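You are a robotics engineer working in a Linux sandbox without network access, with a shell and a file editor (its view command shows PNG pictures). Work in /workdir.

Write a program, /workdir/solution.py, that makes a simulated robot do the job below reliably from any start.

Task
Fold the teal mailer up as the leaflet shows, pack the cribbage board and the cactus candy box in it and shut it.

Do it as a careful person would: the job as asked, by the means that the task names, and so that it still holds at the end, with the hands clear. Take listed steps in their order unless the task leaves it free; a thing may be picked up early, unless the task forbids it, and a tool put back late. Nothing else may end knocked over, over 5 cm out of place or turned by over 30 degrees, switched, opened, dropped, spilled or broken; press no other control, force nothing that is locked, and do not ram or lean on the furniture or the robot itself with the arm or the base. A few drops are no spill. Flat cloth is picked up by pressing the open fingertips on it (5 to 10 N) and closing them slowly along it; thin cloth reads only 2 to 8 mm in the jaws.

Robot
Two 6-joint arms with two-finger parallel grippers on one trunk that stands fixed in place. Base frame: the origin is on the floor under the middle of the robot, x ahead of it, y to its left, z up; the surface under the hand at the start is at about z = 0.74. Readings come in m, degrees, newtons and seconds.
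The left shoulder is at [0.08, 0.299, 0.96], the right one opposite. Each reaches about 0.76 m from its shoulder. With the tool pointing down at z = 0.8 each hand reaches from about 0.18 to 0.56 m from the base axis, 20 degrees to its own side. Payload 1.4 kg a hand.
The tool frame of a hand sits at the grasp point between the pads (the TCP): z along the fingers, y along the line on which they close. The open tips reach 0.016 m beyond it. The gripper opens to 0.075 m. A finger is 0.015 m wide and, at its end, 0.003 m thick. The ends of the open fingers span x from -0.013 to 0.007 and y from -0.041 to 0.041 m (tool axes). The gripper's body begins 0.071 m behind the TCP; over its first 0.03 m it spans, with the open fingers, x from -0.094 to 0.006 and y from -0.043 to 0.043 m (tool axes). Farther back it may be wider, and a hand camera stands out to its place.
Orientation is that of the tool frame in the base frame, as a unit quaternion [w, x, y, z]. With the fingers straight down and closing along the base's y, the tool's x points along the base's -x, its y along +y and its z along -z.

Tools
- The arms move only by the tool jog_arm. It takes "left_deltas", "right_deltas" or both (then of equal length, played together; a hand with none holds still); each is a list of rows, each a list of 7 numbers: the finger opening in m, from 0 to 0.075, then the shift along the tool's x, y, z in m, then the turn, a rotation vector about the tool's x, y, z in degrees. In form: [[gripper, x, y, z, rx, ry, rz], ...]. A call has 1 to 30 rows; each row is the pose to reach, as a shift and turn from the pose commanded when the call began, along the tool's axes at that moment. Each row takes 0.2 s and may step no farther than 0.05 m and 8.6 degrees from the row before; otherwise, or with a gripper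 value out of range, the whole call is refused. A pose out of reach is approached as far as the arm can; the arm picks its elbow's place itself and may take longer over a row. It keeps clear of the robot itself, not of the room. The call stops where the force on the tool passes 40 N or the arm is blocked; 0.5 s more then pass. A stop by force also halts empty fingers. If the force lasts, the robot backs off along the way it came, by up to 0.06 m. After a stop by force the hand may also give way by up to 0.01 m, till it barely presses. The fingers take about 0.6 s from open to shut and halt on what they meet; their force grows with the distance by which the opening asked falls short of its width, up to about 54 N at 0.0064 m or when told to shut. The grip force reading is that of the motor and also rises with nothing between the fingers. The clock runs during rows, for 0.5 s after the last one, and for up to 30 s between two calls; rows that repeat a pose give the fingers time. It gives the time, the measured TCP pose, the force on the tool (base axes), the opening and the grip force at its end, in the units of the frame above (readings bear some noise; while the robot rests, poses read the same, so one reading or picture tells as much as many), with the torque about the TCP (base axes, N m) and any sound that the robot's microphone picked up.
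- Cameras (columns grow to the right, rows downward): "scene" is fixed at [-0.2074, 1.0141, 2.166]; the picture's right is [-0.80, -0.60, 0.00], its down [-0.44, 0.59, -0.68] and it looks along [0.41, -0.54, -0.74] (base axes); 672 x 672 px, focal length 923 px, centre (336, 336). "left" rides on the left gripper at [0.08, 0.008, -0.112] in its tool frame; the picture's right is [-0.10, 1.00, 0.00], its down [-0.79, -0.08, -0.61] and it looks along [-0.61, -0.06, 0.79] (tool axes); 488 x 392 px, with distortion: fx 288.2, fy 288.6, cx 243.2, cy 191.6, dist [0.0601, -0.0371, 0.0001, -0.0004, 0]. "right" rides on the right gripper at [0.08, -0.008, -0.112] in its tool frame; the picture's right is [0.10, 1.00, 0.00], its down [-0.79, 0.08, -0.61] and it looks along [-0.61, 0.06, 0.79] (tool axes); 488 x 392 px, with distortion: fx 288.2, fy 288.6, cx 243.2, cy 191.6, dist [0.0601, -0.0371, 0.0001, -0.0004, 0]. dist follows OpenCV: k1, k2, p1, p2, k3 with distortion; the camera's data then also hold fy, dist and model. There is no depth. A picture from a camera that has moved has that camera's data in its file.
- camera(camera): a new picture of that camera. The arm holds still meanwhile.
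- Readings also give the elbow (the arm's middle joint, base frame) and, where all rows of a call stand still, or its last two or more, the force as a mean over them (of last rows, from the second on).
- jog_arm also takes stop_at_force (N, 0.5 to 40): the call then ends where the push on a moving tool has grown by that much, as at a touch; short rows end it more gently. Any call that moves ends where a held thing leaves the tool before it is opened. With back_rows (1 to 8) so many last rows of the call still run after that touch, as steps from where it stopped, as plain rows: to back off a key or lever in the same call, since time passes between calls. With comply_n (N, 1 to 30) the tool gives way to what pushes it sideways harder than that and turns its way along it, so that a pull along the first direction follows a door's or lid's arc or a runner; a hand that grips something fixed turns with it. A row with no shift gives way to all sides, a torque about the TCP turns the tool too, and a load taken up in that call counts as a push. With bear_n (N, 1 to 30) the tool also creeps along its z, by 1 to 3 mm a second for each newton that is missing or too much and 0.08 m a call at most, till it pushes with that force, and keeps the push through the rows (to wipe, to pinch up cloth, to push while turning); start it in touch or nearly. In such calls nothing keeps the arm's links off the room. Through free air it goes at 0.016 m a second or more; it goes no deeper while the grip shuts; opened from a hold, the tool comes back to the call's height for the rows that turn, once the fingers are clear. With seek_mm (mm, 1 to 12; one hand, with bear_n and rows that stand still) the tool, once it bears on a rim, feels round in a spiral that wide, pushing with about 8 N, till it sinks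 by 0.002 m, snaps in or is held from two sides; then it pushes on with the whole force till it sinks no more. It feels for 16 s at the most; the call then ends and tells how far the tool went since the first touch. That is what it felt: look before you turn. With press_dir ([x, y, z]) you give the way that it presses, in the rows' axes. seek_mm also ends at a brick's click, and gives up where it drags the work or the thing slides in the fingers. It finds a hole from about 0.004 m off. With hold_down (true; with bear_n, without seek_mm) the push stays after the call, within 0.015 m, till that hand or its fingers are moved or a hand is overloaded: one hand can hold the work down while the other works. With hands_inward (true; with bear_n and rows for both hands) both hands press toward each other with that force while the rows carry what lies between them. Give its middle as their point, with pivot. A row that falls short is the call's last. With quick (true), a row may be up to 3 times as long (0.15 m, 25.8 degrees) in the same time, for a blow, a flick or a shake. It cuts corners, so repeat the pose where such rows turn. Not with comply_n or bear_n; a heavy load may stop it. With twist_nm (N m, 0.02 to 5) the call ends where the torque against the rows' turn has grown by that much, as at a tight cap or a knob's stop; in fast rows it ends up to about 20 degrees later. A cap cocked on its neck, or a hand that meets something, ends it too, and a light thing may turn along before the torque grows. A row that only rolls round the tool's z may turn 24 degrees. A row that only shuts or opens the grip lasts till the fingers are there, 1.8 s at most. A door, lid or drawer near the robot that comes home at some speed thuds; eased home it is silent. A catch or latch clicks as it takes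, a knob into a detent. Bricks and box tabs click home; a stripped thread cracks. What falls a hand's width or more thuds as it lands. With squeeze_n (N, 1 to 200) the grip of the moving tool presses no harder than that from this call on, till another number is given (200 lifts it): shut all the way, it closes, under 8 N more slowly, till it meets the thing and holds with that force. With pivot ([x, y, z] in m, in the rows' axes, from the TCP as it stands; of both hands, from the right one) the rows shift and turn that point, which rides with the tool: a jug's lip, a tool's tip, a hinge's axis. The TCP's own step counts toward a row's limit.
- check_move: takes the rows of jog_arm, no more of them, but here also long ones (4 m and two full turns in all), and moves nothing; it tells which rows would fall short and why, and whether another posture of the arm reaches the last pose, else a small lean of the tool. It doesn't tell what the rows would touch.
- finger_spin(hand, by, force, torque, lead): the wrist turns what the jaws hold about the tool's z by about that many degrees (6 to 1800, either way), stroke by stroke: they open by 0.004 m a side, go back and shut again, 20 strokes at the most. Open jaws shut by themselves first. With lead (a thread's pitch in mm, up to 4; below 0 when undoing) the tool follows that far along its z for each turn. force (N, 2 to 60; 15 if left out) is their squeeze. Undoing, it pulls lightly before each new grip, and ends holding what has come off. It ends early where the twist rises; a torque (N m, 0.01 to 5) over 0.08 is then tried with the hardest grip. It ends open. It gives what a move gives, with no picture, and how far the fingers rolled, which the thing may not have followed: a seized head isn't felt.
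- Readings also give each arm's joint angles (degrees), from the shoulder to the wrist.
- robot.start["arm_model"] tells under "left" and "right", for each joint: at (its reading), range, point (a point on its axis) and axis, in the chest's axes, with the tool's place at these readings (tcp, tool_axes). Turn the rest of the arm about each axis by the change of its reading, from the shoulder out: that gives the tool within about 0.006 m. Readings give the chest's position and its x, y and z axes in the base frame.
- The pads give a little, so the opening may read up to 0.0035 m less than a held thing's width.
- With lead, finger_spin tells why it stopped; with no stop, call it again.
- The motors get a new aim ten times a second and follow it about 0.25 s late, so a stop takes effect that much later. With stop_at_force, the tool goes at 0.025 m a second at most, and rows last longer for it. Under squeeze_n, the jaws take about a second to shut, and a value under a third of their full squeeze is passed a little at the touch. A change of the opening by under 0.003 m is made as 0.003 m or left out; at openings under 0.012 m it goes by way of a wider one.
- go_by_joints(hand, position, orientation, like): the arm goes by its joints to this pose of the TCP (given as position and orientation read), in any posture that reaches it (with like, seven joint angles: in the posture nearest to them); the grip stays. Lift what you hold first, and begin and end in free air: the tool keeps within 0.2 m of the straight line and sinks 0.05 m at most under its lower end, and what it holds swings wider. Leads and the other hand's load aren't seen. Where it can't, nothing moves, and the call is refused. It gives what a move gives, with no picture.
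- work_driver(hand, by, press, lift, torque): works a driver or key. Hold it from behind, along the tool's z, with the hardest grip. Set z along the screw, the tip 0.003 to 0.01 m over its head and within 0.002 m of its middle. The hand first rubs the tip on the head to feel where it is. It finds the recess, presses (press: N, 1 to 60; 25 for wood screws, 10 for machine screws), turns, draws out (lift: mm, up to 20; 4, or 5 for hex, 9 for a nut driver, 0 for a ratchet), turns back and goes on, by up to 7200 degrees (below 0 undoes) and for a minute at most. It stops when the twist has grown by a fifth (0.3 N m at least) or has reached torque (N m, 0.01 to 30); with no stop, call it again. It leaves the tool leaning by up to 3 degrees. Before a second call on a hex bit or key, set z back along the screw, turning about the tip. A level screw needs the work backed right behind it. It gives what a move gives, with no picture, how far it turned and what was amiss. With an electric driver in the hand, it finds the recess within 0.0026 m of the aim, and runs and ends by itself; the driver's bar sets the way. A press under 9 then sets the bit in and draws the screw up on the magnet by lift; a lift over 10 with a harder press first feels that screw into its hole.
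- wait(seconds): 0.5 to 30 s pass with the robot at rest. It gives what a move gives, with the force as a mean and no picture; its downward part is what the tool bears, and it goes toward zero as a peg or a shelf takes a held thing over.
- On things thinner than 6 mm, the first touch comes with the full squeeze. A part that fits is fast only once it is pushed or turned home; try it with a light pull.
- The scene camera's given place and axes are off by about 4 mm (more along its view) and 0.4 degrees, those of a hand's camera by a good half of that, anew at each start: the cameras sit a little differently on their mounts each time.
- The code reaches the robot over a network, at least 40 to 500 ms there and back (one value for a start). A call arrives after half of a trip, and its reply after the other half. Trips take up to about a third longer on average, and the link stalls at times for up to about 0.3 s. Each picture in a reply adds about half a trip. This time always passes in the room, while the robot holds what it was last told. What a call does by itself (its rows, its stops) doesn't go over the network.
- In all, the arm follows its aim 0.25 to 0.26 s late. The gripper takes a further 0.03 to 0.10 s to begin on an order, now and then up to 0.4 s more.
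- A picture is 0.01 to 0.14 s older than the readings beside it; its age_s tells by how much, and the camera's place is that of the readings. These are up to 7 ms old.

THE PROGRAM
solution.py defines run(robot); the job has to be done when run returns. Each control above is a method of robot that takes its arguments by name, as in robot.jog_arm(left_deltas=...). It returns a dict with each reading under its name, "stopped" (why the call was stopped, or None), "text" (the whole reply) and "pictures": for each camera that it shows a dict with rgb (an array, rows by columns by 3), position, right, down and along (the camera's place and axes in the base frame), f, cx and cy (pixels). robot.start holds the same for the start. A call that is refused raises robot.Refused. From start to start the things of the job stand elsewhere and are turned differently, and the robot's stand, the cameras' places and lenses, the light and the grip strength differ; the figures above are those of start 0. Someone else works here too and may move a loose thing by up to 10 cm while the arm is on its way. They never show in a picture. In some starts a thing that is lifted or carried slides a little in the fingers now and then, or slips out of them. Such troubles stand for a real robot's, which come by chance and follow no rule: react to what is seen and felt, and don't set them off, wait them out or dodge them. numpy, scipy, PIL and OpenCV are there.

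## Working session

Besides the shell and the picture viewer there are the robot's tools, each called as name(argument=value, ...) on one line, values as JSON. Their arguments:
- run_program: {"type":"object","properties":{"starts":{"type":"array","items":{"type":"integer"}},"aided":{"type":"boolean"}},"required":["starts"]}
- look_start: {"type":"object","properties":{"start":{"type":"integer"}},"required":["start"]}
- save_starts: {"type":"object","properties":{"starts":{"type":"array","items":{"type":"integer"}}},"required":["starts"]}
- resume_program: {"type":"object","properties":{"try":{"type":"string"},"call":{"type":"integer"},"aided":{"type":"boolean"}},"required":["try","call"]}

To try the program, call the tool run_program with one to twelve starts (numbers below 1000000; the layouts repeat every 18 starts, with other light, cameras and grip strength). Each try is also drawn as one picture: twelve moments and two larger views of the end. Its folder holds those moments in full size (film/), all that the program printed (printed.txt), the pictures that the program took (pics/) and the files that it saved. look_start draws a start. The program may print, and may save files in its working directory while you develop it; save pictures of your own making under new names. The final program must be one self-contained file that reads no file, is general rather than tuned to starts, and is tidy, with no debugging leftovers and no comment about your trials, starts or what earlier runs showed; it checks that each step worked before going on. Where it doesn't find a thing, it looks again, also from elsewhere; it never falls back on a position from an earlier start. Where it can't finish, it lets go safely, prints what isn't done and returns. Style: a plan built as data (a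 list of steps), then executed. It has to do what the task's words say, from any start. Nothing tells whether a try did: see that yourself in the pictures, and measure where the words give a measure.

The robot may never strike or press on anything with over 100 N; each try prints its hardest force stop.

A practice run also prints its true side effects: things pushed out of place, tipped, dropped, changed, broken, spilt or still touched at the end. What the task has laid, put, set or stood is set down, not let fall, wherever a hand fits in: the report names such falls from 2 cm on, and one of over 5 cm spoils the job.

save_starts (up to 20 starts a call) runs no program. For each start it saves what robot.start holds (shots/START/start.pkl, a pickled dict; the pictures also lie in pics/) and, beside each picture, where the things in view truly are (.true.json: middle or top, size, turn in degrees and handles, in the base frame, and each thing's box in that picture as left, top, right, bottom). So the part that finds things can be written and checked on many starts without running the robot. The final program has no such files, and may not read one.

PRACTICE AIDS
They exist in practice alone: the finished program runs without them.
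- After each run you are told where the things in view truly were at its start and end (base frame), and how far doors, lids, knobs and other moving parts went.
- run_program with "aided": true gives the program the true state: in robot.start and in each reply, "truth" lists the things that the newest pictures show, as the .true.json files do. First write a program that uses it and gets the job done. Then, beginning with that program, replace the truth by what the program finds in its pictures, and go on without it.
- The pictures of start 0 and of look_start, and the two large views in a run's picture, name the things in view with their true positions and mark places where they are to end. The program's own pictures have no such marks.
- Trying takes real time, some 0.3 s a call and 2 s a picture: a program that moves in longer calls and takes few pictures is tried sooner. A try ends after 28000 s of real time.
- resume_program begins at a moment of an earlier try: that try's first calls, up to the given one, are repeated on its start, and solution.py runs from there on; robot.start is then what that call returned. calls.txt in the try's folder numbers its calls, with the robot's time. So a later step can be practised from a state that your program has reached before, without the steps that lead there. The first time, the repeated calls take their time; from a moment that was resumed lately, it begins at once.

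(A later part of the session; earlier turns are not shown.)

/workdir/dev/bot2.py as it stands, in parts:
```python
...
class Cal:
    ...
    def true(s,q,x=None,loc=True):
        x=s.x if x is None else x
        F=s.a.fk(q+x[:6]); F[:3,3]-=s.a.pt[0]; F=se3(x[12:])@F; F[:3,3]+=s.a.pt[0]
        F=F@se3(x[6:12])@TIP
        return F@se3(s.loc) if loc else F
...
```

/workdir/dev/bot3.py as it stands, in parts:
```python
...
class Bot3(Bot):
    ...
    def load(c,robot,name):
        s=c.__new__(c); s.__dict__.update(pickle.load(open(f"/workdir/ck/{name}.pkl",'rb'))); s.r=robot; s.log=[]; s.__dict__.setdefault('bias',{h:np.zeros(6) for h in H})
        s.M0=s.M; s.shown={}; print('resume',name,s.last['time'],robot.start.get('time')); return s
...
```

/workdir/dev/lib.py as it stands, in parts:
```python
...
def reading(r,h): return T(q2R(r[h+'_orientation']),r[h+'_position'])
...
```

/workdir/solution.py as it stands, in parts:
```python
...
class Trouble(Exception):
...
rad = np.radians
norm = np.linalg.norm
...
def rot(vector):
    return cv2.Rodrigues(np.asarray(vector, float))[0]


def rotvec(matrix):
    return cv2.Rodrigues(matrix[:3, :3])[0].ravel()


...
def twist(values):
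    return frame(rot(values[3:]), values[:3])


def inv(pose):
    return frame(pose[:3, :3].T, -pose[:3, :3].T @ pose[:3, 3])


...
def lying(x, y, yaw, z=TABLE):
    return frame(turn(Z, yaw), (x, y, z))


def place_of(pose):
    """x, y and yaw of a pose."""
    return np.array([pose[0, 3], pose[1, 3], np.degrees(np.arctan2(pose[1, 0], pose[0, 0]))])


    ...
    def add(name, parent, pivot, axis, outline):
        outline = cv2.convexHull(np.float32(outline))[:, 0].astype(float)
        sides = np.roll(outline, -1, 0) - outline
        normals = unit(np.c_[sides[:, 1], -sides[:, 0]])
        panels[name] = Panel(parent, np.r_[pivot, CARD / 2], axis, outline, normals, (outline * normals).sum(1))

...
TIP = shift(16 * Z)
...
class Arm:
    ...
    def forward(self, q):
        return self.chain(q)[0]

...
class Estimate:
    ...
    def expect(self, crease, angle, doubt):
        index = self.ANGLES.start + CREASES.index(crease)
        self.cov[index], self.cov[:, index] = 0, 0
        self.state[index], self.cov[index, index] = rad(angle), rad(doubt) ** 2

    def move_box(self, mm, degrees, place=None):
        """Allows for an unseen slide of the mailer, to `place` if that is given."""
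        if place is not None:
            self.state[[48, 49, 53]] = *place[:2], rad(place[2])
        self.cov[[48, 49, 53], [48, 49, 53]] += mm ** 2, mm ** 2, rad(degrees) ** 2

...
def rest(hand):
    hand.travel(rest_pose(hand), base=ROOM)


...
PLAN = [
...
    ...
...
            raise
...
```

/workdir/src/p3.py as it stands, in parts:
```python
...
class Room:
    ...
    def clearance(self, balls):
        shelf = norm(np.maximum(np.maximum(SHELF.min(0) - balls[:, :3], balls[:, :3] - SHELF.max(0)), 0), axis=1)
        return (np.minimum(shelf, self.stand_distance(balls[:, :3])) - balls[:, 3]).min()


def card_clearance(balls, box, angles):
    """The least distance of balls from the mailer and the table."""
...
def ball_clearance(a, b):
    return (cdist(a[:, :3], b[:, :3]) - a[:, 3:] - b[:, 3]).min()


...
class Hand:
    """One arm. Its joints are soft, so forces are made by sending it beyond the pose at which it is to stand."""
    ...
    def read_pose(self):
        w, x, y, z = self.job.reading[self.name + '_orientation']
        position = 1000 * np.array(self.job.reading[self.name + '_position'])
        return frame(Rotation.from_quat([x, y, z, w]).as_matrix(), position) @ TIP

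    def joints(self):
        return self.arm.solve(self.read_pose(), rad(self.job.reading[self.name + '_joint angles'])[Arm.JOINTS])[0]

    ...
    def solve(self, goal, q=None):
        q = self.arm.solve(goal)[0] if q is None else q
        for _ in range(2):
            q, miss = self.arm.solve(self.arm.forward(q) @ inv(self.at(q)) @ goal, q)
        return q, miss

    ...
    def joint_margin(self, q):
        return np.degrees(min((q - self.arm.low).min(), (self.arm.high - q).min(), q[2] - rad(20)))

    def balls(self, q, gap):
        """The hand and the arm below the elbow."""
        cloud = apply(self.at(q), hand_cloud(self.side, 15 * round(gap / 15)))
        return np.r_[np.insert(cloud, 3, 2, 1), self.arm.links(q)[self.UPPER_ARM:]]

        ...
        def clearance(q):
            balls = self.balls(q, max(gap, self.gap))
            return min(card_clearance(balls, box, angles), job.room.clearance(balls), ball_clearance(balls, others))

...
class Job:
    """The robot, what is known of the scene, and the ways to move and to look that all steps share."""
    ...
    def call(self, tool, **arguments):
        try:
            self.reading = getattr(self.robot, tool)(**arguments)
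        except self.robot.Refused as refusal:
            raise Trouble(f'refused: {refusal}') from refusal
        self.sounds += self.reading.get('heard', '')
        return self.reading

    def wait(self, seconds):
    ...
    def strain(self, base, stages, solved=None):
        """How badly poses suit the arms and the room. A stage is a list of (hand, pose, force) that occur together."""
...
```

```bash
def on_flap(lid, flap, roll):
    return put(on_panel(lid_angles(lid, flap), 'flap', -30, 247, CARD / 2), lid_aim(roll, 12))


def fork(lid, flap, roll, gap, off=0):
    """The pose with the near fingertip on the tuck flap."""
    return put(on_panel(lid_angles(lid, flap), 'flap', -10, 249, -off), lid_aim(roll, 10), (0, -gap / 2, 1.2))


def lid_stages(job):
    poses = on_flap(0, 0, 18), on_flap(8, 70, 78), fork(0, 50, 12, 75, 30), fork(67, 130, 41, 29)
    return [[(job.left, pose, -3 * Z)] for pose in poses]


def crease_flap(job):
    """Takes the tuck flap by its faces and rolls it forward, bearing down so that the mailer stays."""
    hand = job.left
    release(job, lid_stages(job), (372, 50, -92))
    lid, flap = job.angles['lid'], job.angles['flap']
    hand.contact = np.zeros(3)
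    hand.travel(drawn_back(on_flap(lid, flap, lid + flap + 18), 45), 45)
    hand.look(needed=True)
    hand.go(on_flap(lid, flap, lid + flap + 7))
    hand.go(gap=0, hold=3)
    if not 1 < hand.opening < 4.5:
        raise Trouble('the hand has missed the tuck flap')
    job.estimate.expect('flap', 40, 25)
    hand.go([on_flap(lid, flap, lid + flap) for lid, flap in ((5, 12), (7, 28), (8, 48), (8, 70))],
            force=bearing(3, 10), speed=12, rate=4)
    job.wait(8)
    hand.go([on_flap(4, 52, 56), on_flap(0, 36, 36)], force=NO_FORCE, speed=12, rate=4)

    def far_finger(lid, flap, roll, off=0):
        return put(on_panel(lid_angles(lid, flap), 'flap', -25, 248, -off), lid_aim(roll, 12), (0, 13, 1.5))

    hand.contact = 13 * Y
    hand.go(far_finger(0, 36, 36, 4), 26, hold=3)
    hand.go(far_finger(0, 36, 10, 1), rate=4)
    follow(hand, [(far_finger(*key[:3]), bearing(*key[3:])) for key in (
        (11, 42, 8, 3, 5), (18, 52, 10, 4.5, 20), (21, 65, 15, 5, 27), (22, 80, 22, 5.3, 26), (20, 95, 20, 5.5, 24),
        (18, 108, 16, 5.8, 24))], speed=6)
    job.wait(8)
    hand.go([far_finger(12, 80, 14), far_finger(5, 60, 12, 8), far_finger(5, 60, 12, 35)], force=NO_FORCE, speed=12)
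    job.estimate.move_box(3, 1.5)
    job.estimate.expect('lid', 3, 4)
    job.inspect((hand, job.right, None), *outcomes('flap', 48, 8, [20]))


def shut_lid(job):
    """Folds the tuck flap under between the fingers, swings it in behind the front wall and presses the lid down."""
    hand = job.left

    def run(*keys, **options):
        follow(hand, [(fork(*key[:4]), bearing(*key[4:])) for key in keys], [key[3] for key in keys], **options)

    hand.contact = -20 * Y
    hand.travel(shift(30 * Z) @ fork(job.angles['lid'], job.angles['flap'], 12, 75, 3), 75)
    hand.look(needed=True)
    lid, flap = job.angles['lid'], job.angles['flap']
    hand.go(fork(lid, flap, 10, 75, 3), speed=10)
    job.estimate.expect('lid', 45, 40)
    job.estimate.expect('flap', 70, 30)
    run((12, flap + 8, 10, 75, 2, 5), (18, 85, 8, 70, 3.8, 17), speed=6)
    run((22, 100, 4, 58, 4.8, 24), (25, 112, 0, 46, 5, 26), speed=6)
    run((26, 118, 0, 39, 4, 20), (26, 125, 0, 33, 2.5, 10), (26, 130, 0, 29, 2, 0), speed=3, hold=3)
    run((40, 130, 14, 29, 2.5, 0), (53, 130, 27, 29, 2.5, 5), speed=8)
    run((60, 130, 34, 29, 2.5, 10), (67, 130, 41, 29, 2.5, 12), speed=8)
    y = apply(inv(panel_frame(lid_angles(67, 0), 'lid')), hand.point(14.5 * Y))[1]

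    def on_lid(lid, roll, gap):
        return put(on_panel(lid_angles(lid, 0), 'lid', -10, y), lid_aim(roll, 10), (0, gap / 2, 1.5))

    hand.contact = 30 * Y
    hand.go([on_lid(67, 30, 34), on_lid(68, 15, 45), on_lid(69, 3, 62)], [34, 45, 62], bearing(2.7, -5),
            speed=4, rate=3, hold=2)
    hand.go([on_lid(80, 0, 62), on_lid(89, 0, 62)], force=-4 * Z, speed=6)
    hand.go(force=-12 * Z, hold=3)
    job.wait(3)
    hand.go(shift(80 * Z) @ hand.goal(), force=NO_FORCE, speed=10)
    rest(hand)
    job.estimate.move_box(4, 2)
    job.inspect((hand, job.right, None), {'lid': (90, 3), 'flap': (88, 3)},
                *({'lid': (lid, 10), 'flap': (60, 15)} for lid in (10, 35, 60)))
E
cat > src/p5.py <<'E'


# ------------------------------------------------------------------------------------------------------------- the plan

Step = namedtuple('Step', 'name action test tries', defaults=[3])


def stands(crease, angle):
    return lambda job: job.angles[crease] >= angle


def item_step(words, name, action, test):
    return Step(words.format(name), lambda job: action(job, job.items[name]), lambda job: test(job, job.items[name]), 6)


def side_steps(side, name):
    def locked(job):
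        return f'{name} side' in job.done

    def ear(wall):
        return Step(f'fold the {name} {wall} ear in', lambda job: fold_ear(job, side, wall),
                    lambda job: locked(job) or job.angles[f'{name} {wall} ear'] >= 72)

    return [ear('back'), ear('front'), Step(f'roll the {name} side wall over', lambda job: roll_side(job, side), locked)]


ITEMS = 'cribbage board', 'candy box'
PLAN = [
    Step('find the mailer and the items', survey, lambda job: 'survey' in job.done, 2),
    *(item_step('put the {} aside', name, put_aside, is_aside) for name in ITEMS),
    Step('slide the blank into place', slide_blank, is_in_place, 10),
    Step('lift the front wall', pinch_front_wall, stands('front', 30), 12),
    Step('raise the front wall', raise_front_wall, stands('front', 48)),
    Step('make the front wall stay up', set_front_wall, stands('front', 72)),
    Step('raise the back wall', raise_back_wall, stands('back', 38)),
    Step('make the back wall stay up', set_back_wall, stands('back', 70)),
    *side_steps(1, 'right'),
    *side_steps(-1, 'left'),
    *(item_step('pack the {}', name, pack, lambda job, item: item.packed) for name in ITEMS),
    Step("fold the lid's left wing in", lambda job: fold_wing(job, -1), stands('left wing', 80)),
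    Step("fold the lid's right wing in", lambda job: fold_wing(job, 1), stands('right wing', 80)),
    Step('bend the tuck flap', crease_flap, stands('flap', 35)),
    Step('shut the lid', shut_lid, stands('lid', 84)),
]


def clear_hands(job):
    """Sets down what the hands hold, lets go of the mailer and takes the hands away."""
    for hand in sorted(job.hands.values(), key=lambda hand: bool(hand.grip)):
        hand.go(hand.at(), force=NO_FORCE, torque=NO_FORCE, base=ROOM, learn=False)
        if hand.load:
            item, grasp = hand.load
            hand.travel(shift(35 * Z) @ grasp, base=item.pose)
            set_down(hand, item.pose)
        elif hand.grip:
            let_go(hand)
        elif hand.at()[2, 3] < TABLE + 150:
            hand.go(gap=max(hand.gap, min(hand.opening + 25, 75) * (hand.opening > 1)), hold=2)
            hand.go(drawn_back(hand.goal(), 70), speed=15)
    for hand in job.hands.values():
        rest(hand)


def recover(job):
    """Clears the hands and finds out how the mailer is now."""
    clear_hands(job)
    job.estimate.move_box(10, 5)
    unsure = [crease for crease in CREASES if job.estimate.doubt(crease) > 20]
    job.inspect((job.left, job.right, None), *({crease: (angle, 12) for crease in unsure} for angle in (0, 30, 60, 90)))


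def work(job):
    """Always does the first step whose result is missing. Returns the steps that are left when one keeps failing."""
    tries = dict.fromkeys(PLAN, 0)
    while step := next((step for step in PLAN if not step.test(job)), None):
        if tries[step] == step.tries:
            break
        tries[step] += 1
        print(step.name)
        try:
            step.action(job)
        except Trouble as trouble:
            print(f'  {trouble}')
            attempt(recover, job)
    return PLAN[PLAN.index(step):] if step else []


def attempt(action, job):
    for _ in range(3):
        try:
            return action(job)
        except Trouble as trouble:
            print(f'  {trouble}')


def run(robot):
    job = Job(robot)
    left = work(job)
    attempt(clear_hands, job)
    print('not done: ' + '; '.join(step.name for step in left) if left else 'the mailer is packed and shut')
E
python3 - <<'E'
s=open('/workdir/src/p3.py').read()
s=s.replace("        self.grip = None\n","        self.grip = self.load = None\n        self.bend = 90\n")
s=s.replace("speed=30, rate=6, hold=1, learn=True):","speed=30, rate=6, rows=1, hold=1,\n             learn=True):")
s=s.replace("        rows, q, heading = [], self.target, self.heading","        result, q, heading = [], self.target, self.heading")
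s=s.replace("            count = int(max(*apart(a[0], b[0]) / (speed, rate), norm(b[2] - a[2]) / 2.5) - 1e-3) + 1\n","            count = rows or int(max(*apart(a[0], b[0]) / (speed, rate), norm(b[2] - a[2]) / 2.5) - 1e-3) + 1\n")
s=s.replace("rate=6, rows=1,","rate=6, rows=None,")
s=s.replace("                rows.append((self.arm.forward","                result.append((self.arm.forward")
s=s.replace("return self, rows + rows[-1:] * hold, learn","return self, result + result[-1:] * hold, learn")
s=s.replace('''`speed` mm and `rate` degrees a row at most.
''','''`speed` mm and `rate` degrees a row, or so many `rows` a pose.
''')
open('/workdir/src/p3.py','w').write(s)
s=open('/workdir/src/p4.py').read()
s=s.replace("base=ROOM, speed=100, rows=2)\n               for hand in spots))","base=ROOM, rows=2) for hand in spots))")
open('/workdir/src/p4.py','w').write(s)
E
cat > src/devwrap.py <<'E'


# ======================================================================================== DEV WRAPPER (never in the final)
import os as _os, pickle as _pk, sys as _sys, glob as _glob, time as _time, traceback as _tb, copy as _copy
np.set_printoptions(precision=1, suppress=True, linewidth=220)
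DEV = dict(stop=None, verbose=True, views=True, hook=None)
_S = dict(truth={}, n=0, shown={}, log=None, M=None, nview=0)
_TN = {'front': 'front wall', 'back': 'back wall', 'lid': 'lid', 'flap': 'tuck flap'}
for _s in ('left ', 'right '):
    _TN.update({_s + a: _s + b for a, b in (('front ear', 'front ear'), ('back ear', 'back ear'), ('outer', 'outer wall'),
                                            ('top', 'wall top'), ('inner', 'inner wall'), ('wing', 'lid wing'))})
_SH = {c: ''.join(w[0] for w in c.split()) if ' ' in c else c[:2] for c in CREASES}
def _f(v, k=0): return '[' + ' '.join(f'{a:.{k}f}' for a in v) + ']'
def _log(t):
    _S['log'].write(t + '\n'); _S['log'].flush()
def _ta(): return {c: _S['truth']['teal mailer ' + n]['now'] for c, n in _TN.items() if 'teal mailer ' + n in _S['truth']}
def _tp(n):
    t = _S['truth'].get(n)
    return None if t is None else np.r_[1000 * np.array(t['centre'][:2]), t['yaw']]
def _state(job):
    t = _tp('teal mailer'); o = 'box' + _f(place_of(job.box))
    if t is not None:
        d = place_of(job.box) - t; d[2] = wrap(2 * d[2]) / 2; o += ' err' + _f(d)
    ta = _ta()
    return o + ' ' + ' '.join(f"{_SH[c]}={a:.0f}" + (f"({ta[c]:.0f})" if c in ta and abs(ta[c] - a) > 2.5 else '') for c, a in job.angles.items() if abs(a) > 2 or abs(ta.get(c, 0)) > 2)
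def _caller():
    f = _sys._getframe(2)
    while f.f_code.co_name in ('go', 'send', 'call', '_send', '_call', 'follow', 'travel', 'look', '_look', 'run', '<genexpr>', '<listcomp>', 'view', '_view', '_inspect', 'inspect', '<lambda>'): f = f.f_back
    return f'{f.f_code.co_name}:{f.f_lineno}'
_call0, _send0, _view0, _take0, _insp0, _item0, _best0, _fit0 = Job.call, Job.send, Job.view, Job.take_in, Job.inspect, Job.find_item, Job.best_place, Job.fit
def _call(job, tool, **k):
    _S['n'] += 1
    r = _call0(job, tool, **k)
    for t in r.get('truth', []): _S['truth'][t['name']] = t
    ex = {a: b for a, b in r.items() if not a.startswith(('left_', 'right_', 'chest')) and a not in ('text', 'time', 'truth', 'pictures') and b and 'joints allow' not in a and 'stops so far' not in a}
    if ex: _log(f"    ! {str(ex)[:260]}")
    return r
def _send(job, *plans):
    try: _send0(job, *plans)
    finally:
        o = f"  {_S['n']} {_caller()}"
        for hand, _, _ in plans:
            p = hand.point(hand.contact); e = p - apply(hand.goal(), hand.contact)
            o += f" |{hand.name[0]}{_f(p)} e{_f(e)} F{_f(job.box[:3, :3].T @ job.reading[hand.name + '_wrist_force'])}"
            if hand.opening > 1 or hand.gap: o += f" g{hand.opening:.1f}/{job.reading[hand.name + '_finger_force']:.0f}"
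            if hand.joint_margin(hand.joints()) < 3: o += ' Q' + _f(np.degrees(hand.joints()))
        t = _tp('teal mailer')
        if t is not None:
            t = np.r_[t, _S['truth']['teal mailer']['tilt']]
            if _S['M'] is None or (abs(t - _S['M']) > 2.5).any(): o += ' M' + _f(t); _S['M'] = t
        ch = {c: a for c, a in _ta().items() if abs(a - _S['shown'].get(c, 0)) > 2.5}; _S['shown'].update(ch)
        _log(o + ' ' + ' '.join(f'{_SH[c]}={a:.0f}' for c, a in ch.items()))
def _view(job, hand=None, reply=None):
    v = _view0(job, hand, reply); v.n = _S['n']; return v
def _dump(job, kind, views, **k):
    if not DEV['views']: return
    _S['nview'] += 1; vs = []
    for v in views:
        v = _copy.copy(v); v.rgb = np.uint8(v.rgb); v.hand = v.hand and v.hand.side; vs.append(v.__dict__)
    _os.makedirs('looks', exist_ok=True)
    with open(f"looks/{_S['n']:03d}_{kind}.pkl", 'wb') as f: _pk.dump(dict(job=_pack(job), views=vs, truth=dict(_S['truth']), **k), f)
def _fit(job, views, est):
    r = _fit0(job, views, est); _S['fit'] = r[1:]; _S.setdefault('fits', []).append(r); return r
def _take(job, *views):
    before = [h.point() for h in job.hands.values()]
    if len(views) == 1: _dump(job, 'look', views)
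    ok = _take0(job, *views)
    d = ' '.join(h.name[0] + _f(h.point() - b) for h, b in zip(job.hands.values(), before) if any(v.hand is h for v in views))
    _log(f"  {_S['n']} LOOK {''.join(v.hand.name[0] if v.hand else 's' for v in views)} {'' if ok else 'BAD '}{_S['fit'][0]:.0f}/{_S['fit'][1]:.0f} {d} {_state(job)}")
    return ok
def _inspect(job, hands, *outs):
    _S['fits'] = []; seen = []
    def v(job, hand=None, reply=None):
        seen.append(_view(job, hand, reply))
        if len(seen) == len(hands): _dump(job, 'inspect', seen, outcomes=outs)
        return seen[-1]
    Job.view = v
    try: _insp0(job, hands, *outs)
    finally:
        Job.view = _view
        _log('    inspect ' + ' | '.join(' '.join(f'{_SH[c]}{b[0]:.0f}>{r[0].angles[c]:.0f}' for c, b in o.items()) + f' {r[1]:.0f}/{r[2]:.0f}' for o, r in zip(outs, _S['fits'])))
def _item(job, item, views, floor=TABLE):
    _dump(job, 'item' + item.name[1], views[-4:], name=item.name, floor=floor)
    ok = _item0(job, item, views, floor); t = _tp('cribbage board' if 'board' in item.name else 'cactus candy box')
    o = f"  {_S['n']} ITEM {item.name[:5]} {len(views)}v " + (_f(item.place) if ok else 'NOT FOUND')
    if t is not None:
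        d = (item.place if ok else 0) - t; d[2] = wrap(2 * d[2]) / 2; o += ' err' + _f(d)
    _log(o); return ok
def _best(job, usual, stages, supports=()):
    p = _best0(job, usual, stages, supports)
    if _caller().split(':')[0] != 'pinch_place': _log(f'    place {_f(p)} usual {usual} strain {job.strain(lying(*p), stages):.2f}')
    return p
Job.call, Job.send, Job.view, Job.take_in, Job.inspect, Job.find_item, Job.best_place, Job.fit = _call, _send, _view, _take, _inspect, _item, _best, _fit
def _pack(job):
    h = {s: {k: (tuple(v) if k == 'grip' and v else (v[0].name, v[1]) if k == 'load' and v else v) for k, v in hand.__dict__.items() if k not in ('job', 'arm')} for s, hand in job.hands.items()}
    return _copy.deepcopy(dict(hands=h, arms={s: hand.arm.__dict__ for s, hand in job.hands.items()}, est=job.estimate.__dict__, room=job.room.__dict__, done=job.done, n=_S['n'], truth=_S['truth'],
                items={n: {k: v for k, v in i.__dict__.items() if k != 'colour'} for n, i in job.items.items()},
                reading={k: v for k, v in job.reading.items() if k not in ('pictures', 'arm_model', 'truth')}))
def _unpack(d, robot):
    class R: start = _pk.load(open('/workdir/shots/0/start.pkl', 'rb'))
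    job = Job(R); job.robot = robot; job.reading = d['reading']; job.done = d['done']
    job.estimate.__dict__.update(d['est']); job.room.__dict__.update(d['room'])
    for n, i in d['items'].items(): job.items[n].__dict__.update(i)
    for s, h in d['hands'].items():
        hand = job.hands[s]; hand.__dict__.update(h); hand.arm.__dict__.update(d['arms'][s])
        if hand.grip: hand.grip = Grip(*hand.grip)
        if hand.load: hand.load = job.items[hand.load[0]], hand.load[1]
    _S['n'] = d['n']; _S['truth'] = d['truth']
    return job
def _key(r): return np.r_[r['time'], r['left_joint angles'], r['right_joint angles']]
class _Stop(BaseException): pass
def ckpt(job, name):
    _os.makedirs('/workdir/ck2', exist_ok=True)
    with open(f"/workdir/ck2/{job.reading['time']:08.1f}_{_os.getpid()}_{int(_time.time())}.pkl", 'wb') as f: _pk.dump(_pack(job), f)
    _log(f"== {name} | call {_S['n']} t={job.reading['time']:.0f} real={_time.time() - _S['t0']:.0f} cpu={_time.process_time():.0f} | {_state(job)}")
def _wrap(step):
    def action(job):
        ckpt(job, step.name)
        if DEV['stop'] and DEV['stop'] in step.name: raise _Stop
        try: step.action(job)
        except Trouble as t:
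            _log(f'  TROUBLE {t}')
            if DEV.get('halt'): raise _Stop
            raise
    return step._replace(action=action)
PLAN = [_wrap(s) for s in PLAN]
_print = print
def print(*a): _log('# ' + ' '.join(map(str, a)))
def run(robot):
    _S['log'] = open('log.txt', 'w'); _S['t0'] = _time.time()
    if robot.start['time'] > 1:
        t = robot.start['time']; fs = [f for f in _glob.glob('/workdir/ck2/*.pkl') if abs(float(_os.path.basename(f).split('_')[0]) - t) < 3]
        ds = [_pk.load(open(f, 'rb')) for f in sorted(fs, key=_os.path.getmtime)]
        d = min(ds, key=lambda d: abs(_key(d['reading']) - _key(robot.start)).sum())
        _log(f"resumed at {d['n']} mismatch {abs(_key(d['reading']) - _key(robot.start)).sum():.1f}"); job = _unpack(d, robot)
    else:
        job = Job(robot)
        for t in robot.start.get('truth', []): _S['truth'][t['name']] = t
    try:
        if DEV['hook']: DEV['hook'](job); ckpt(job, 'hook done')
        else:
            left = work(job); attempt(clear_hands, job); ckpt(job, 'END')
            _print('not done: ' + left[0].name if left else 'DONE')
    except _Stop: _print('stopped')
    except Exception: _log(_tb.format_exc()); _print(_tb.format_exc()[-600:])
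    _print(_state(job))
E
cat > src/build.py <<'E'
import sys
s=''.join(open(f'/workdir/src/p{k}.py').read() for k in(1,2,3,4,5))
if sys.argv[1:]:
    s+=open('/workdir/src/devwrap.py').read()
    if len(sys.argv)>2: s+=f'DEV.update({sys.argv[2]})\n'
    if len(sys.argv)>3: s+=open(sys.argv[3]).read()
compile(s,'solution.py','exec'); open('/workdir/solution.py','w').write(s); print(len(s.splitlines()),'lines')
E
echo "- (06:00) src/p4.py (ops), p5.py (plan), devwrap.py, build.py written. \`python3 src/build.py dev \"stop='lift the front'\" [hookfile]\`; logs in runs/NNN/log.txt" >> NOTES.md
python3 src/build.py dev "stop='raise the back',halt=1" && python3 -c "import solution"
```

```text
2221 lines
```

run_program(starts=[11,12], aided=true)

```text
start 11: the program ran to its end; ended at 0 s after 1 calls; force stops 0; side effects: none; picture: runs/092_start11/film.png
truly, at the start (base frame, m): teal mailer middle [0.408, 0.015, 0.741], turned -99.0 degrees; cribbage board middle [0.529, 0.264, 0.748], turned 51.0 degrees; teal mailer inside top [0.412, 0.014, 0.743], turned -99.0 degrees; cactus candy box middle [0.23, -0.163, 0.749], turned 91.0 degrees; teal mailer right front ear middle [0.31, -0.079, 0.741], turned to -0.0 degrees (shut 90.0, open 0.0); teal mailer right outer wall middle [0.389, -0.104, 0.741], turned to -0.0 degrees (shut 90.0, open 0.0); teal mailer right wall top middle [0.383, -0.138, 0.741], turned to -0.0 degrees (shut 90.0, open 0.0); teal mailer right inner wall middle [0.378, -0.172, 0.741], turned to -0.0 degrees (shut 90.0, open 0.0); teal mailer front wall middle [0.326, 0.028, 0.741], turned to 0.0 degrees (shut 90.0, open 0.0); teal mailer right back ear middle [0.471, -0.104, 0.741], turned to 0.0 degrees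 (shut 90.0, open 0.0); teal mailer back wall middle [0.49, 0.001, 0.741], turned to -0.0 degrees (shut 90.0, open 0.0); teal mailer left front ear middle [0.344, 0.134, 0.741], turned to -0.0 degrees (shut 90.0, open 0.0); teal mailer right lid wing middle [0.554, -0.11, 0.741], turned to 0.0 degrees (shut 90.0, open 0.0); teal mailer left outer wall middle [0.427, 0.133, 0.741], turned to -0.0 degrees (shut 90.0, open 0.0); teal mailer lid middle [0.57, -0.011, 0.741], turned to -0.0 degrees (shut 90.0, open 0.0); teal mailer left back ear middle [0.505, 0.108, 0.741], turned to 0.0 degrees (shut 90.0, open 0.0)
truly, at the end (base frame, m): teal mailer middle [0.408, 0.015, 0.741], turned -99.0 degrees; cribbage board middle [0.529, 0.264, 0.748], turned 51.0 degrees; teal mailer inside top [0.412, 0.014, 0.743], turned -99.0 degrees; cactus candy box middle [0.23, -0.163, 0.749], turned 91.0 degrees; teal mailer right front ear middle [0.31, -0.079, 0.741], turned to -0.0 degrees (shut 90.0, open 0.0); teal mailer right outer wall middle [0.389, -0.104, 0.741], turned to -0.0 degrees (shut 90.0, open 0.0); teal mailer right wall top middle [0.383, -0.138, 0.741], turned to -0.0 degrees (shut 90.0, open 0.0); teal mailer right inner wall middle [0.378, -0.172, 0.741], turned to -0.0 degrees (shut 90.0, open 0.0); teal mailer front wall middle [0.326, 0.028, 0.741], turned to 0.0 degrees (shut 90.0, open 0.0); teal mailer right back ear middle [0.471, -0.104, 0.741], turned to 0.0 degrees (shut 90.0, open 0.0); teal mailer back wall middle [0.49, 0.001, 0.741], turned to -0.0 degrees (shut 90.0, open 0.0); teal mailer left front ear middle [0.344, 0.134, 0.741], turned to -0.0 degrees (shut 90.0, open 0.0); teal mailer right lid wing middle [0.554, -0.11, 0.741],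 turned to 0.0 degrees (shut 90.0, open 0.0); teal mailer left outer wall middle [0.427, 0.133, 0.741], turned to -0.0 degrees (shut 90.0, open 0.0); teal mailer lid middle [0.57, -0.011, 0.741], turned to -0.0 degrees (shut 90.0, open 0.0); teal mailer left back ear middle [0.505, 0.108, 0.741], turned to 0.0 degrees (shut 90.0, open 0.0)
truly, parts that move: teal mailer right front ear turns from 90 (shut) to 0 (open) degrees: -0 at the start, -0 to -0 on the way, -0 at the end; teal mailer right outer wall turns from 90 (shut) to 0 (open) degrees: -0 at the start, -0 to -0 on the way, -0 at the end; teal mailer right wall top turns from 90 (shut) to 0 (open) degrees: -0 at the start, -0 to -0 on the way, -0 at the end; teal mailer right inner wall turns from 90 (shut) to 0 (open) degrees: -0 at the start, -0 to -0 on the way, -0 at the end; teal mailer front wall turns from 90 (shut) to 0 (open) degrees: 0 at the start, 0 to 0 on the way, 0 at the end; teal mailer right back ear turns from 90 (shut) to 0 (open) degrees: 0 at the start, 0 to 0 on the way, 0 at the end; teal mailer back wall turns from 90 (shut) to 0 (open) degrees: -0 at the start, -0 to -0 on the way, -0 at the end; teal mailer left front ear turns from 90 (shut) to 0 (open) degrees: -0 at the start, -0 to -0 on the way, -0 at the end
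ile "solution.py", line 1051, in view
    view.hide(camera, [b[:3] + b[3] * ball for b in each.arm.links(each.joints())], 5)
                                                                   ~~~~~~~~~~~^^
  File "solution.py", line 819, in joints
    return self.arm.solve(self.read_pose(), rad(self.job.reading[self.name + '_joint angles'])[Arm.JOINTS])[0]
                          ~~~~~~~~~~~~~~^^
  File "solution.py", line 814, in read_pose
    w, x, y, z = self.job.reading[self.name + '_orientation']
                 ~~~~~~~~~~~~~~~~^^^^^^^^^^^^^^^^^^^^^^^^^^^^
KeyError: 'left_orientation'

box[0 0 0] err[-408 -15 -81]

start 12: the program ran to its end; ended at 0 s after 1 calls; force stops 0; side effects: none; picture: runs/092_start12/film.png
truly, at the start (base frame, m): teal mailer middle [0.39, 0.114, 0.741], turned -82.0 degrees; cribbage board middle [0.516, 0.422, 0.748], turned -146.0 degrees; cactus candy box middle [0.325, -0.238, 0.749], turned 148.0 degrees; teal mailer right front ear middle [0.324, -0.003, 0.741], turned to -0.0 degrees (shut 90.0, open 0.0); teal mailer front wall middle [0.308, 0.103, 0.741], turned to 0.0 degrees (shut 90.0, open 0.0); teal mailer right outer wall middle [0.406, -0.005, 0.741], turned to -0.0 degrees (shut 90.0, open 0.0); teal mailer right wall top middle [0.411, -0.039, 0.741], turned to -0.0 degrees (shut 90.0, open 0.0); teal mailer right inner wall middle [0.415, -0.073, 0.741], turned to -0.0 degrees (shut 90.0, open 0.0); teal mailer right back ear middle [0.485, 0.018, 0.741], turned to 0.0 degrees (shut 90.0, open 0.0); teal mailer left front ear middle [0.295, 0.21, 0.741], turned to -0.0 degrees (shut 90.0, open 0.0); teal mailer back wall middle [0.473, 0.125, 0.741], turned to -0.0 degrees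 (shut 90.0, open 0.0); teal mailer left outer wall middle [0.375, 0.233, 0.741], turned to -0.0 degrees (shut 90.0, open 0.0); teal mailer right lid wing middle [0.566, 0.036, 0.741], turned to 0.0 degrees (shut 90.0, open 0.0); teal mailer left inner wall middle [0.366, 0.301, 0.741], turned to -0.0 degrees (shut 90.0, open 0.0); teal mailer left wall top middle [0.37, 0.268, 0.741], turned to -0.0 degrees (shut 90.0, open 0.0); teal mailer left back ear middle [0.457, 0.231, 0.741], turned to 0.0 degrees (shut 90.0, open 0.0)
truly, at the end (base frame, m): teal mailer middle [0.39, 0.114, 0.741], turned -82.0 degrees; cribbage board middle [0.516, 0.422, 0.748], turned -146.0 degrees; cactus candy box middle [0.325, -0.238, 0.749], turned 148.0 degrees; teal mailer right front ear middle [0.324, -0.003, 0.741], turned to -0.0 degrees (shut 90.0, open 0.0); teal mailer front wall middle [0.308, 0.103, 0.741], turned to 0.0 degrees (shut 90.0, open 0.0); teal mailer right outer wall middle [0.406, -0.005, 0.741], turned to -0.0 degrees (shut 90.0, open 0.0); teal mailer right wall top middle [0.411, -0.039, 0.741], turned to -0.0 degrees (shut 90.0, open 0.0); teal mailer right inner wall middle [0.415, -0.073, 0.741], turned to -0.0 degrees (shut 90.0, open 0.0); teal mailer right back ear middle [0.485, 0.018, 0.741], turned to 0.0 degrees (shut 90.0, open 0.0); teal mailer left front ear middle [0.295, 0.21, 0.741], turned to -0.0 degrees (shut 90.0, open 0.0); teal mailer back wall middle [0.473, 0.125, 0.741], turned to -0.0 degrees (shut 90.0, open 0.0); teal mailer left outer wall middle [0.375, 0.233, 0.741], turned to -0.0 degrees (shut 90.0, open 0.0); teal mailer right lid wing middle [0.566, 0.036, 0.741], turned to 0.0 degrees (shut 90.0, open 0.0); teal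 mailer left inner wall middle [0.366, 0.301, 0.741], turned to -0.0 degrees (shut 90.0, open 0.0); teal mailer left wall top middle [0.37, 0.268, 0.741], turned to -0.0 degrees (shut 90.0, open 0.0); teal mailer left back ear middle [0.457, 0.231, 0.741], turned to 0.0 degrees (shut 90.0, open 0.0)
truly, parts that move: teal mailer right front ear turns from 90 (shut) to 0 (open) degrees: -0 at the start, -0 to -0 on the way, -0 at the end; teal mailer front wall turns from 90 (shut) to 0 (open) degrees: 0 at the start, 0 to 0 on the way, 0 at the end; teal mailer right outer wall turns from 90 (shut) to 0 (open) degrees: -0 at the start, -0 to -0 on the way, -0 at the end; teal mailer right wall top turns from 90 (shut) to 0 (open) degrees: -0 at the start, -0 to -0 on the way, -0 at the end; teal mailer right inner wall turns from 90 (shut) to 0 (open) degrees: -0 at the start, -0 to -0 on the way, -0 at the end; teal mailer right back ear turns from 90 (shut) to 0 (open) degrees: 0 at the start, 0 to 0 on the way, 0 at the end; teal mailer left front ear turns from 90 (shut) to 0 (open) degrees: -0 at the start, -0 to -0 on the way, -0 at the end; teal mailer back wall turns from 90 (shut) to 0 (open) degrees: -0 at the start, -0 to -0 on the way, -0 at the end
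ile "solution.py", line 1051, in view
    view.hide(camera, [b[:3] + b[3] * ball for b in each.arm.links(each.joints())], 5)
                                                                   ~~~~~~~~~~~^^
  File "solution.py", line 819, in joints
    return self.arm.solve(self.read_pose(), rad(self.job.reading[self.name + '_joint angles'])[Arm.JOINTS])[0]
                          ~~~~~~~~~~~~~~^^
  File "solution.py", line 814, in read_pose
    w, x, y, z = self.job.reading[self.name + '_orientation']
                 ~~~~~~~~~~~~~~~~^^^^^^^^^^^^^^^^^^^^^^^^^^^^
KeyError: 'left_orientation'

box[0 0 0] err[-390 -114 82]
```

```bash
cd /workdir && python3 - <<'E'
s=open('src/p3.py').read()
s=s.replace('''            self.reading = getattr(self.robot, tool)(**arguments)
''','''            reply = getattr(self.robot, tool)(**arguments)
''').replace('''        self.sounds += self.reading.get('heard', '')
        return self.reading
''','''        self.reading = {**self.reading, **reply}
        self.sounds += reply.get('heard', '')
        return reply
''')
open('src/p3.py','w').write(s)
E
cat > src/dry.py <<'E'
"""dry run: kinematic robot, no pictures.  python3 src/dry.py [-v] LAYOUTS"""
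import sys,json,pickle,time,os
os.environ['OMP_NUM_THREADS']='1'
exec(compile(''.join(open(f'/workdir/src/p{k}.py').read() for k in(1,2,3,4,5)),'/workdir/solution.py','exec'))
np.set_printoptions(precision=0,suppress=True,linewidth=200)
V='-v' in sys.argv
ROOMS=[(.28,.65,-.10),(.27,.58,-.21),(.13,.50,-.06),(.12,.50,-.11),(.18,.50,-.05),(.12,.46,-.14),(.23,.53,-.09),(.22,.57,-.02),(.13,.49,-.14),(.22,.57,-.24),(.15,.47,-.12),(.14,.5,-.19),(.2,.53,-.1),(.23,.58,-.14),(.27,.62,-.1),(.22,.5,-.2),(.16,.5,-.15),(.13,.49,-.08)]
class Fake:
    class Refused(Exception): pass
    def __init__(s,k):
        s.start=pickle.load(open(f'/workdir/shots/{k}/start.pkl','rb')); s.r={a:b for a,b in s.start.items() if a!='pictures'}; s.r['stopped']=None; s.worst={}
    def jog_arm(s,**k):
        j=s.job; Q={h:h.joints() for h in j.hands.values()}; P={h:h.read_pose() for h in Q}; n=len(next(iter(k.values()))); G={h:h.opening for h in Q}; prev={h:np.zeros(7) for h in Q}
        f=sys._getframe(3); names=[]
        while f: names.append(f.f_code.co_name); f=f.f_back
        free='travel' in names
        for i in range(n):
            for h in Q:
                if h.name+'_deltas' not in k: continue
                row=np.array(k[h.name+'_deltas'][i]); assert norm(row[1:4]-prev[h][1:4])<=.05 and np.degrees(norm(rotvec(rot(rad(row[4:]))@rot(rad(prev[h][4:])).T)))<=8.6; prev[h]=row
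                Q[h],miss=h.arm.solve(P[h]@inv(TIP)@twist(np.r_[1000*row[1:4],rad(row[4:])])@TIP,Q[h]); G[h]=row[0]*1000
                s.note('miss',-miss,-2)
            B={h:h.balls(Q[h] if not h.force.any() else h.target,G[h]) for h in Q}
            for h in Q:
                if h.name+'_deltas' not in k: continue
                s.note('joint'+h.name[0],h.joint_margin(Q[h]),2); s.note('room'+h.name[0],j.room.clearance(B[h]),10)
                if free: s.note('card'+h.name[0],card_clearance(B[h],j.box,j.angles),6)
            s.note('hands',ball_clearance(*B.values()),6)
        for h in Q:
            if h.name+'_deltas' not in k: continue
            T=h.arm.forward(Q[h]-h.FRICTION*h.heading*0)@inv(TIP); x,y,z,w=Rotation.from_matrix(T[:3,:3]).as_quat(); g=G[h]
            if g==0 and (h.grip or names[1] in('take_hold','crease_flap')): g=2.2
            for it in j.items.values():
                if g==it.size[1]-10 and ('pick_up' in names or h.load): g=it.size[1]
            s.r.update({h.name+'_position':T[:3,3]/1000,h.name+'_orientation':[w,x,y,z],h.name+'_joint angles':np.insert(np.degrees(Q[h]),2,0),h.name+'_finger_gap':g/1000})
        s.r['time']+=.2*n+.7; return dict(s.r,heard='click')
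    def note(s,n,v,lim):
        if v<lim: s.worst[n]=min(s.worst.get(n,v),round(v))
    def wait(s,seconds): s.r['time']+=seconds; return s.r
Hand.FRICTION=np.zeros(6)
Job.view=lambda j,*a:None
Job.look=lambda j,*a:True
Job.find_item=lambda j,*a:True
def insp(j,hands,*o):
    for c,b in o[0].items(): j.estimate.expect(c,*b)
Job.inspect=insp
bp=Job.best_place
def best(j,usual,stages,supports=()):
    p=bp(j,usual,stages,supports); st=j.strain(lying(*p),stages)
    if sys._getframe(1).f_code.co_name!='pinch_place' and (V or st>.8): j.robot.txt+=f' {p}{st:.1f}'
    return p
Job.best_place=best
for k in [int(a) for a in sys.argv[1:] if a[0]!='-']:
    r=Fake(k); j=r.job=Job(r); T={}; t0=time.time()
    for kk in (k%18,k%18+18):
      for c in('scene','left','right'):
        for t in json.load(open(f'/workdir/shots/{kk}/pics/000_{c}.true.json'))['things']: T[t['name']]=t
    tp=lambda n:np.r_[1000*np.array(T[n]['centre'][:2]),T[n]['yaw']]
    j.estimate.move_box(0,0,tp('teal mailer')); j.done.add('survey'); a=1000*np.array(ROOMS[k%18]); j.room.front=a[0]; j.room.stand=a[1:]; j.room.left,j.room.right=500,-500
    for it,n in zip(j.items.values(),('cribbage board','cactus candy box')): it.place=tp(n)
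    for h in j.hands.values(): rest(h)
    print('== layout',k); tries=dict.fromkeys(PLAN,0)
    while step:=next((s for s in PLAN if not s.test(j)),None):
        tries[step]+=1; r.txt=''; r.worst={}; t1=time.time()
        if tries[step]>step.tries: print('GIVE UP',step.name); break
        try: step.action(j)
        except Trouble as t: r.txt+=f' TROUBLE {t}'; print(step.name,r.txt); break
        if step.name.startswith(('put','slide')) and V: r.txt+=f' {place_of(j.box)} {[i.place for i in j.items.values()]}'
        if V or r.worst or r.txt: print(f"  {step.name} t={r.r['time']:.0f} cpu{time.time()-t1:.0f}{r.txt} {r.worst or ''}",flush=True)
    print(f"  end t={r.r['time']:.0f} cpu {time.time()-t0:.0f}",[v for v in tries.values() if v>1])
E
python3 src/build.py; wc -l src/p?.py; python3 src/dry.py -v 11
```

```text
2075 lines
  304 src/p1.py
  316 src/p2.py
  556 src/p3.py
  799 src/p4.py
  100 src/p5.py
 2075 total
== layout 11
  put the cribbage board aside t=23 cpu1 [408.  15. -99.] [array([340., 415.,   0.]), array([ 230., -162.,   91.])] 
  put the candy box aside t=42 cpu1 [408.  15. -99.] [array([340., 415.,   0.]), array([ 340., -415.,    0.])] 
  slide the blank into place t=60 cpu1 [371.  68. -60.] [array([340., 415.,   0.]), array([ 340., -415.,    0.])] 
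  lift the front wall t=86 cpu0 
  lift the front wall t=105 cpu0 
  lift the front wall t=123 cpu0 
  raise the front wall t=140 cpu0 
  make the front wall stay up t=174 cpu1 [375.  60. -68.]0.0 
  raise the back wall t=220 cpu1 [375.  60. -68.]0.0 
  make the back wall stay up t=257 cpu1 [380.  20. -90.]0.0 
  fold the right back ear in t=295 cpu1 [350. -40. -98.]0.0 
  fold the right front ear in t=323 cpu1 [360. -30. -78.]0.0 
  roll the right side wall over t=380 cpu1 [350.  20. -90.]0.0 [375.  50. -90.]0.0 
  fold the left back ear in t=425 cpu1 [350.  20. -90.]0.0 [380.  50. -92.]0.0 
  fold the left front ear in t=452 cpu1 [ 380.   50. -100.]0.0 
  roll the left side wall over t=491 cpu1 [380.  30. -95.]0.0 
  pack the cribbage board t=529 cpu1 [350.  20. -90.]0.0 
  pack the candy box t=557 cpu0 
  fold the lid's left wing in t=594 cpu1 [ 325.   79. -114.]0.0 
  fold the lid's right wing in t=643 cpu1 [350.  20. -90.]0.0 [335. -85. -64.]0.0 {'jointr': 1}
  bend the tuck flap t=697 cpu1 [372.  50. -92.]0.0 
  shut the lid t=732 cpu1 
  end t=732 cpu 18 [3]
```

```bash
cd /workdir && (python3 src/dry.py 0 1 2 3 4 5 6 7 8 > /tmp/a.txt 2>&1 & python3 src/dry.py 9 10 12 13 14 15 16 17 > /tmp/b.txt 2>&1; wait); cat /tmp/a.txt /tmp/b.txt | cut -c1-200
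```

```text
== layout 0
slide the blank into place  TROUBLE the blank is out of reach
  end t=34 cpu 2 []
== layout 1
  fold the lid's right wing in t=630 cpu1 {'jointr': 1}
  end t=721 cpu 18 [3]
== layout 2
  raise the front wall t=127 cpu0 {'cardl': -2}
  fold the lid's right wing in t=630 cpu1 {'jointr': 1}
  end t=718 cpu 18 [3]
== layout 3
  fold the lid's right wing in t=655 cpu1 {'jointr': 1}
  end t=742 cpu 20 [2, 3]
== layout 4
  raise the front wall t=146 cpu0 {'cardl': -2}
  fold the lid's right wing in t=652 cpu1 {'jointr': 1}
  end t=739 cpu 21 [2, 3]
== layout 5
  raise the front wall t=180 cpu0 {'cardl': -2}
  fold the lid's right wing in t=686 cpu1 {'jointr': 1}
  end t=775 cpu 21 [4, 3]
== layout 6
  fold the lid's right wing in t=641 cpu1 {'jointr': 1}
  end t=730 cpu 18 [3]
== layout 7
  fold the lid's right wing in t=684 cpu1 {'jointr': 1}
  end t=773 cpu 19 [4, 3]
== layout 8
  fold the lid's right wing in t=643 cpu1 {'jointr': 1}
  end t=735 cpu 17 [3]
== layout 9
  put the cribbage board aside t=25 cpu1 {'rooml': -2}
  slide the blank into place t=43 cpu1 {'rooml': np.float64(7.823049199097694)}
  raise the front wall t=128 cpu0 {'cardl': -2}
  fold the lid's right wing in t=635 cpu1 {'jointr': 1}
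  end t=723 cpu 19 [3]
== layout 10
slide the blank into place  TROUBLE the blank is out of reach
  end t=72 cpu 3 [3]
== layout 12
  raise the front wall t=133 cpu0 {'cardl': -2}
  fold the lid's right wing in t=641 cpu1 {'jointr': 1}
  end t=729 cpu 17 [2, 3]
== layout 13
  raise the front wall t=165 cpu0 {'cardl': -2}
  fold the lid's right wing in t=667 cpu1 {'jointr': 1}
  end t=756 cpu 19 [2, 3]
== layout 14
  fold the lid's right wing in t=666 cpu1 {'jointr': 1}
  end t=756 cpu 20 [2, 3]
== layout 15
  fold the lid's right wing in t=639 cpu1 {'jointr': 1}
  end t=728 cpu 19 [3]
== layout 16
  fold the lid's right wing in t=639 cpu1 {'jointr': 1}
  end t=728 cpu 17 [3]
== layout 17
  raise the front wall t=157 cpu0 {'cardl': -2}
  fold the lid's right wing in t=662 cpu1 {'jointr': 1}
  end t=753 cpu 22 [3, 3]
```

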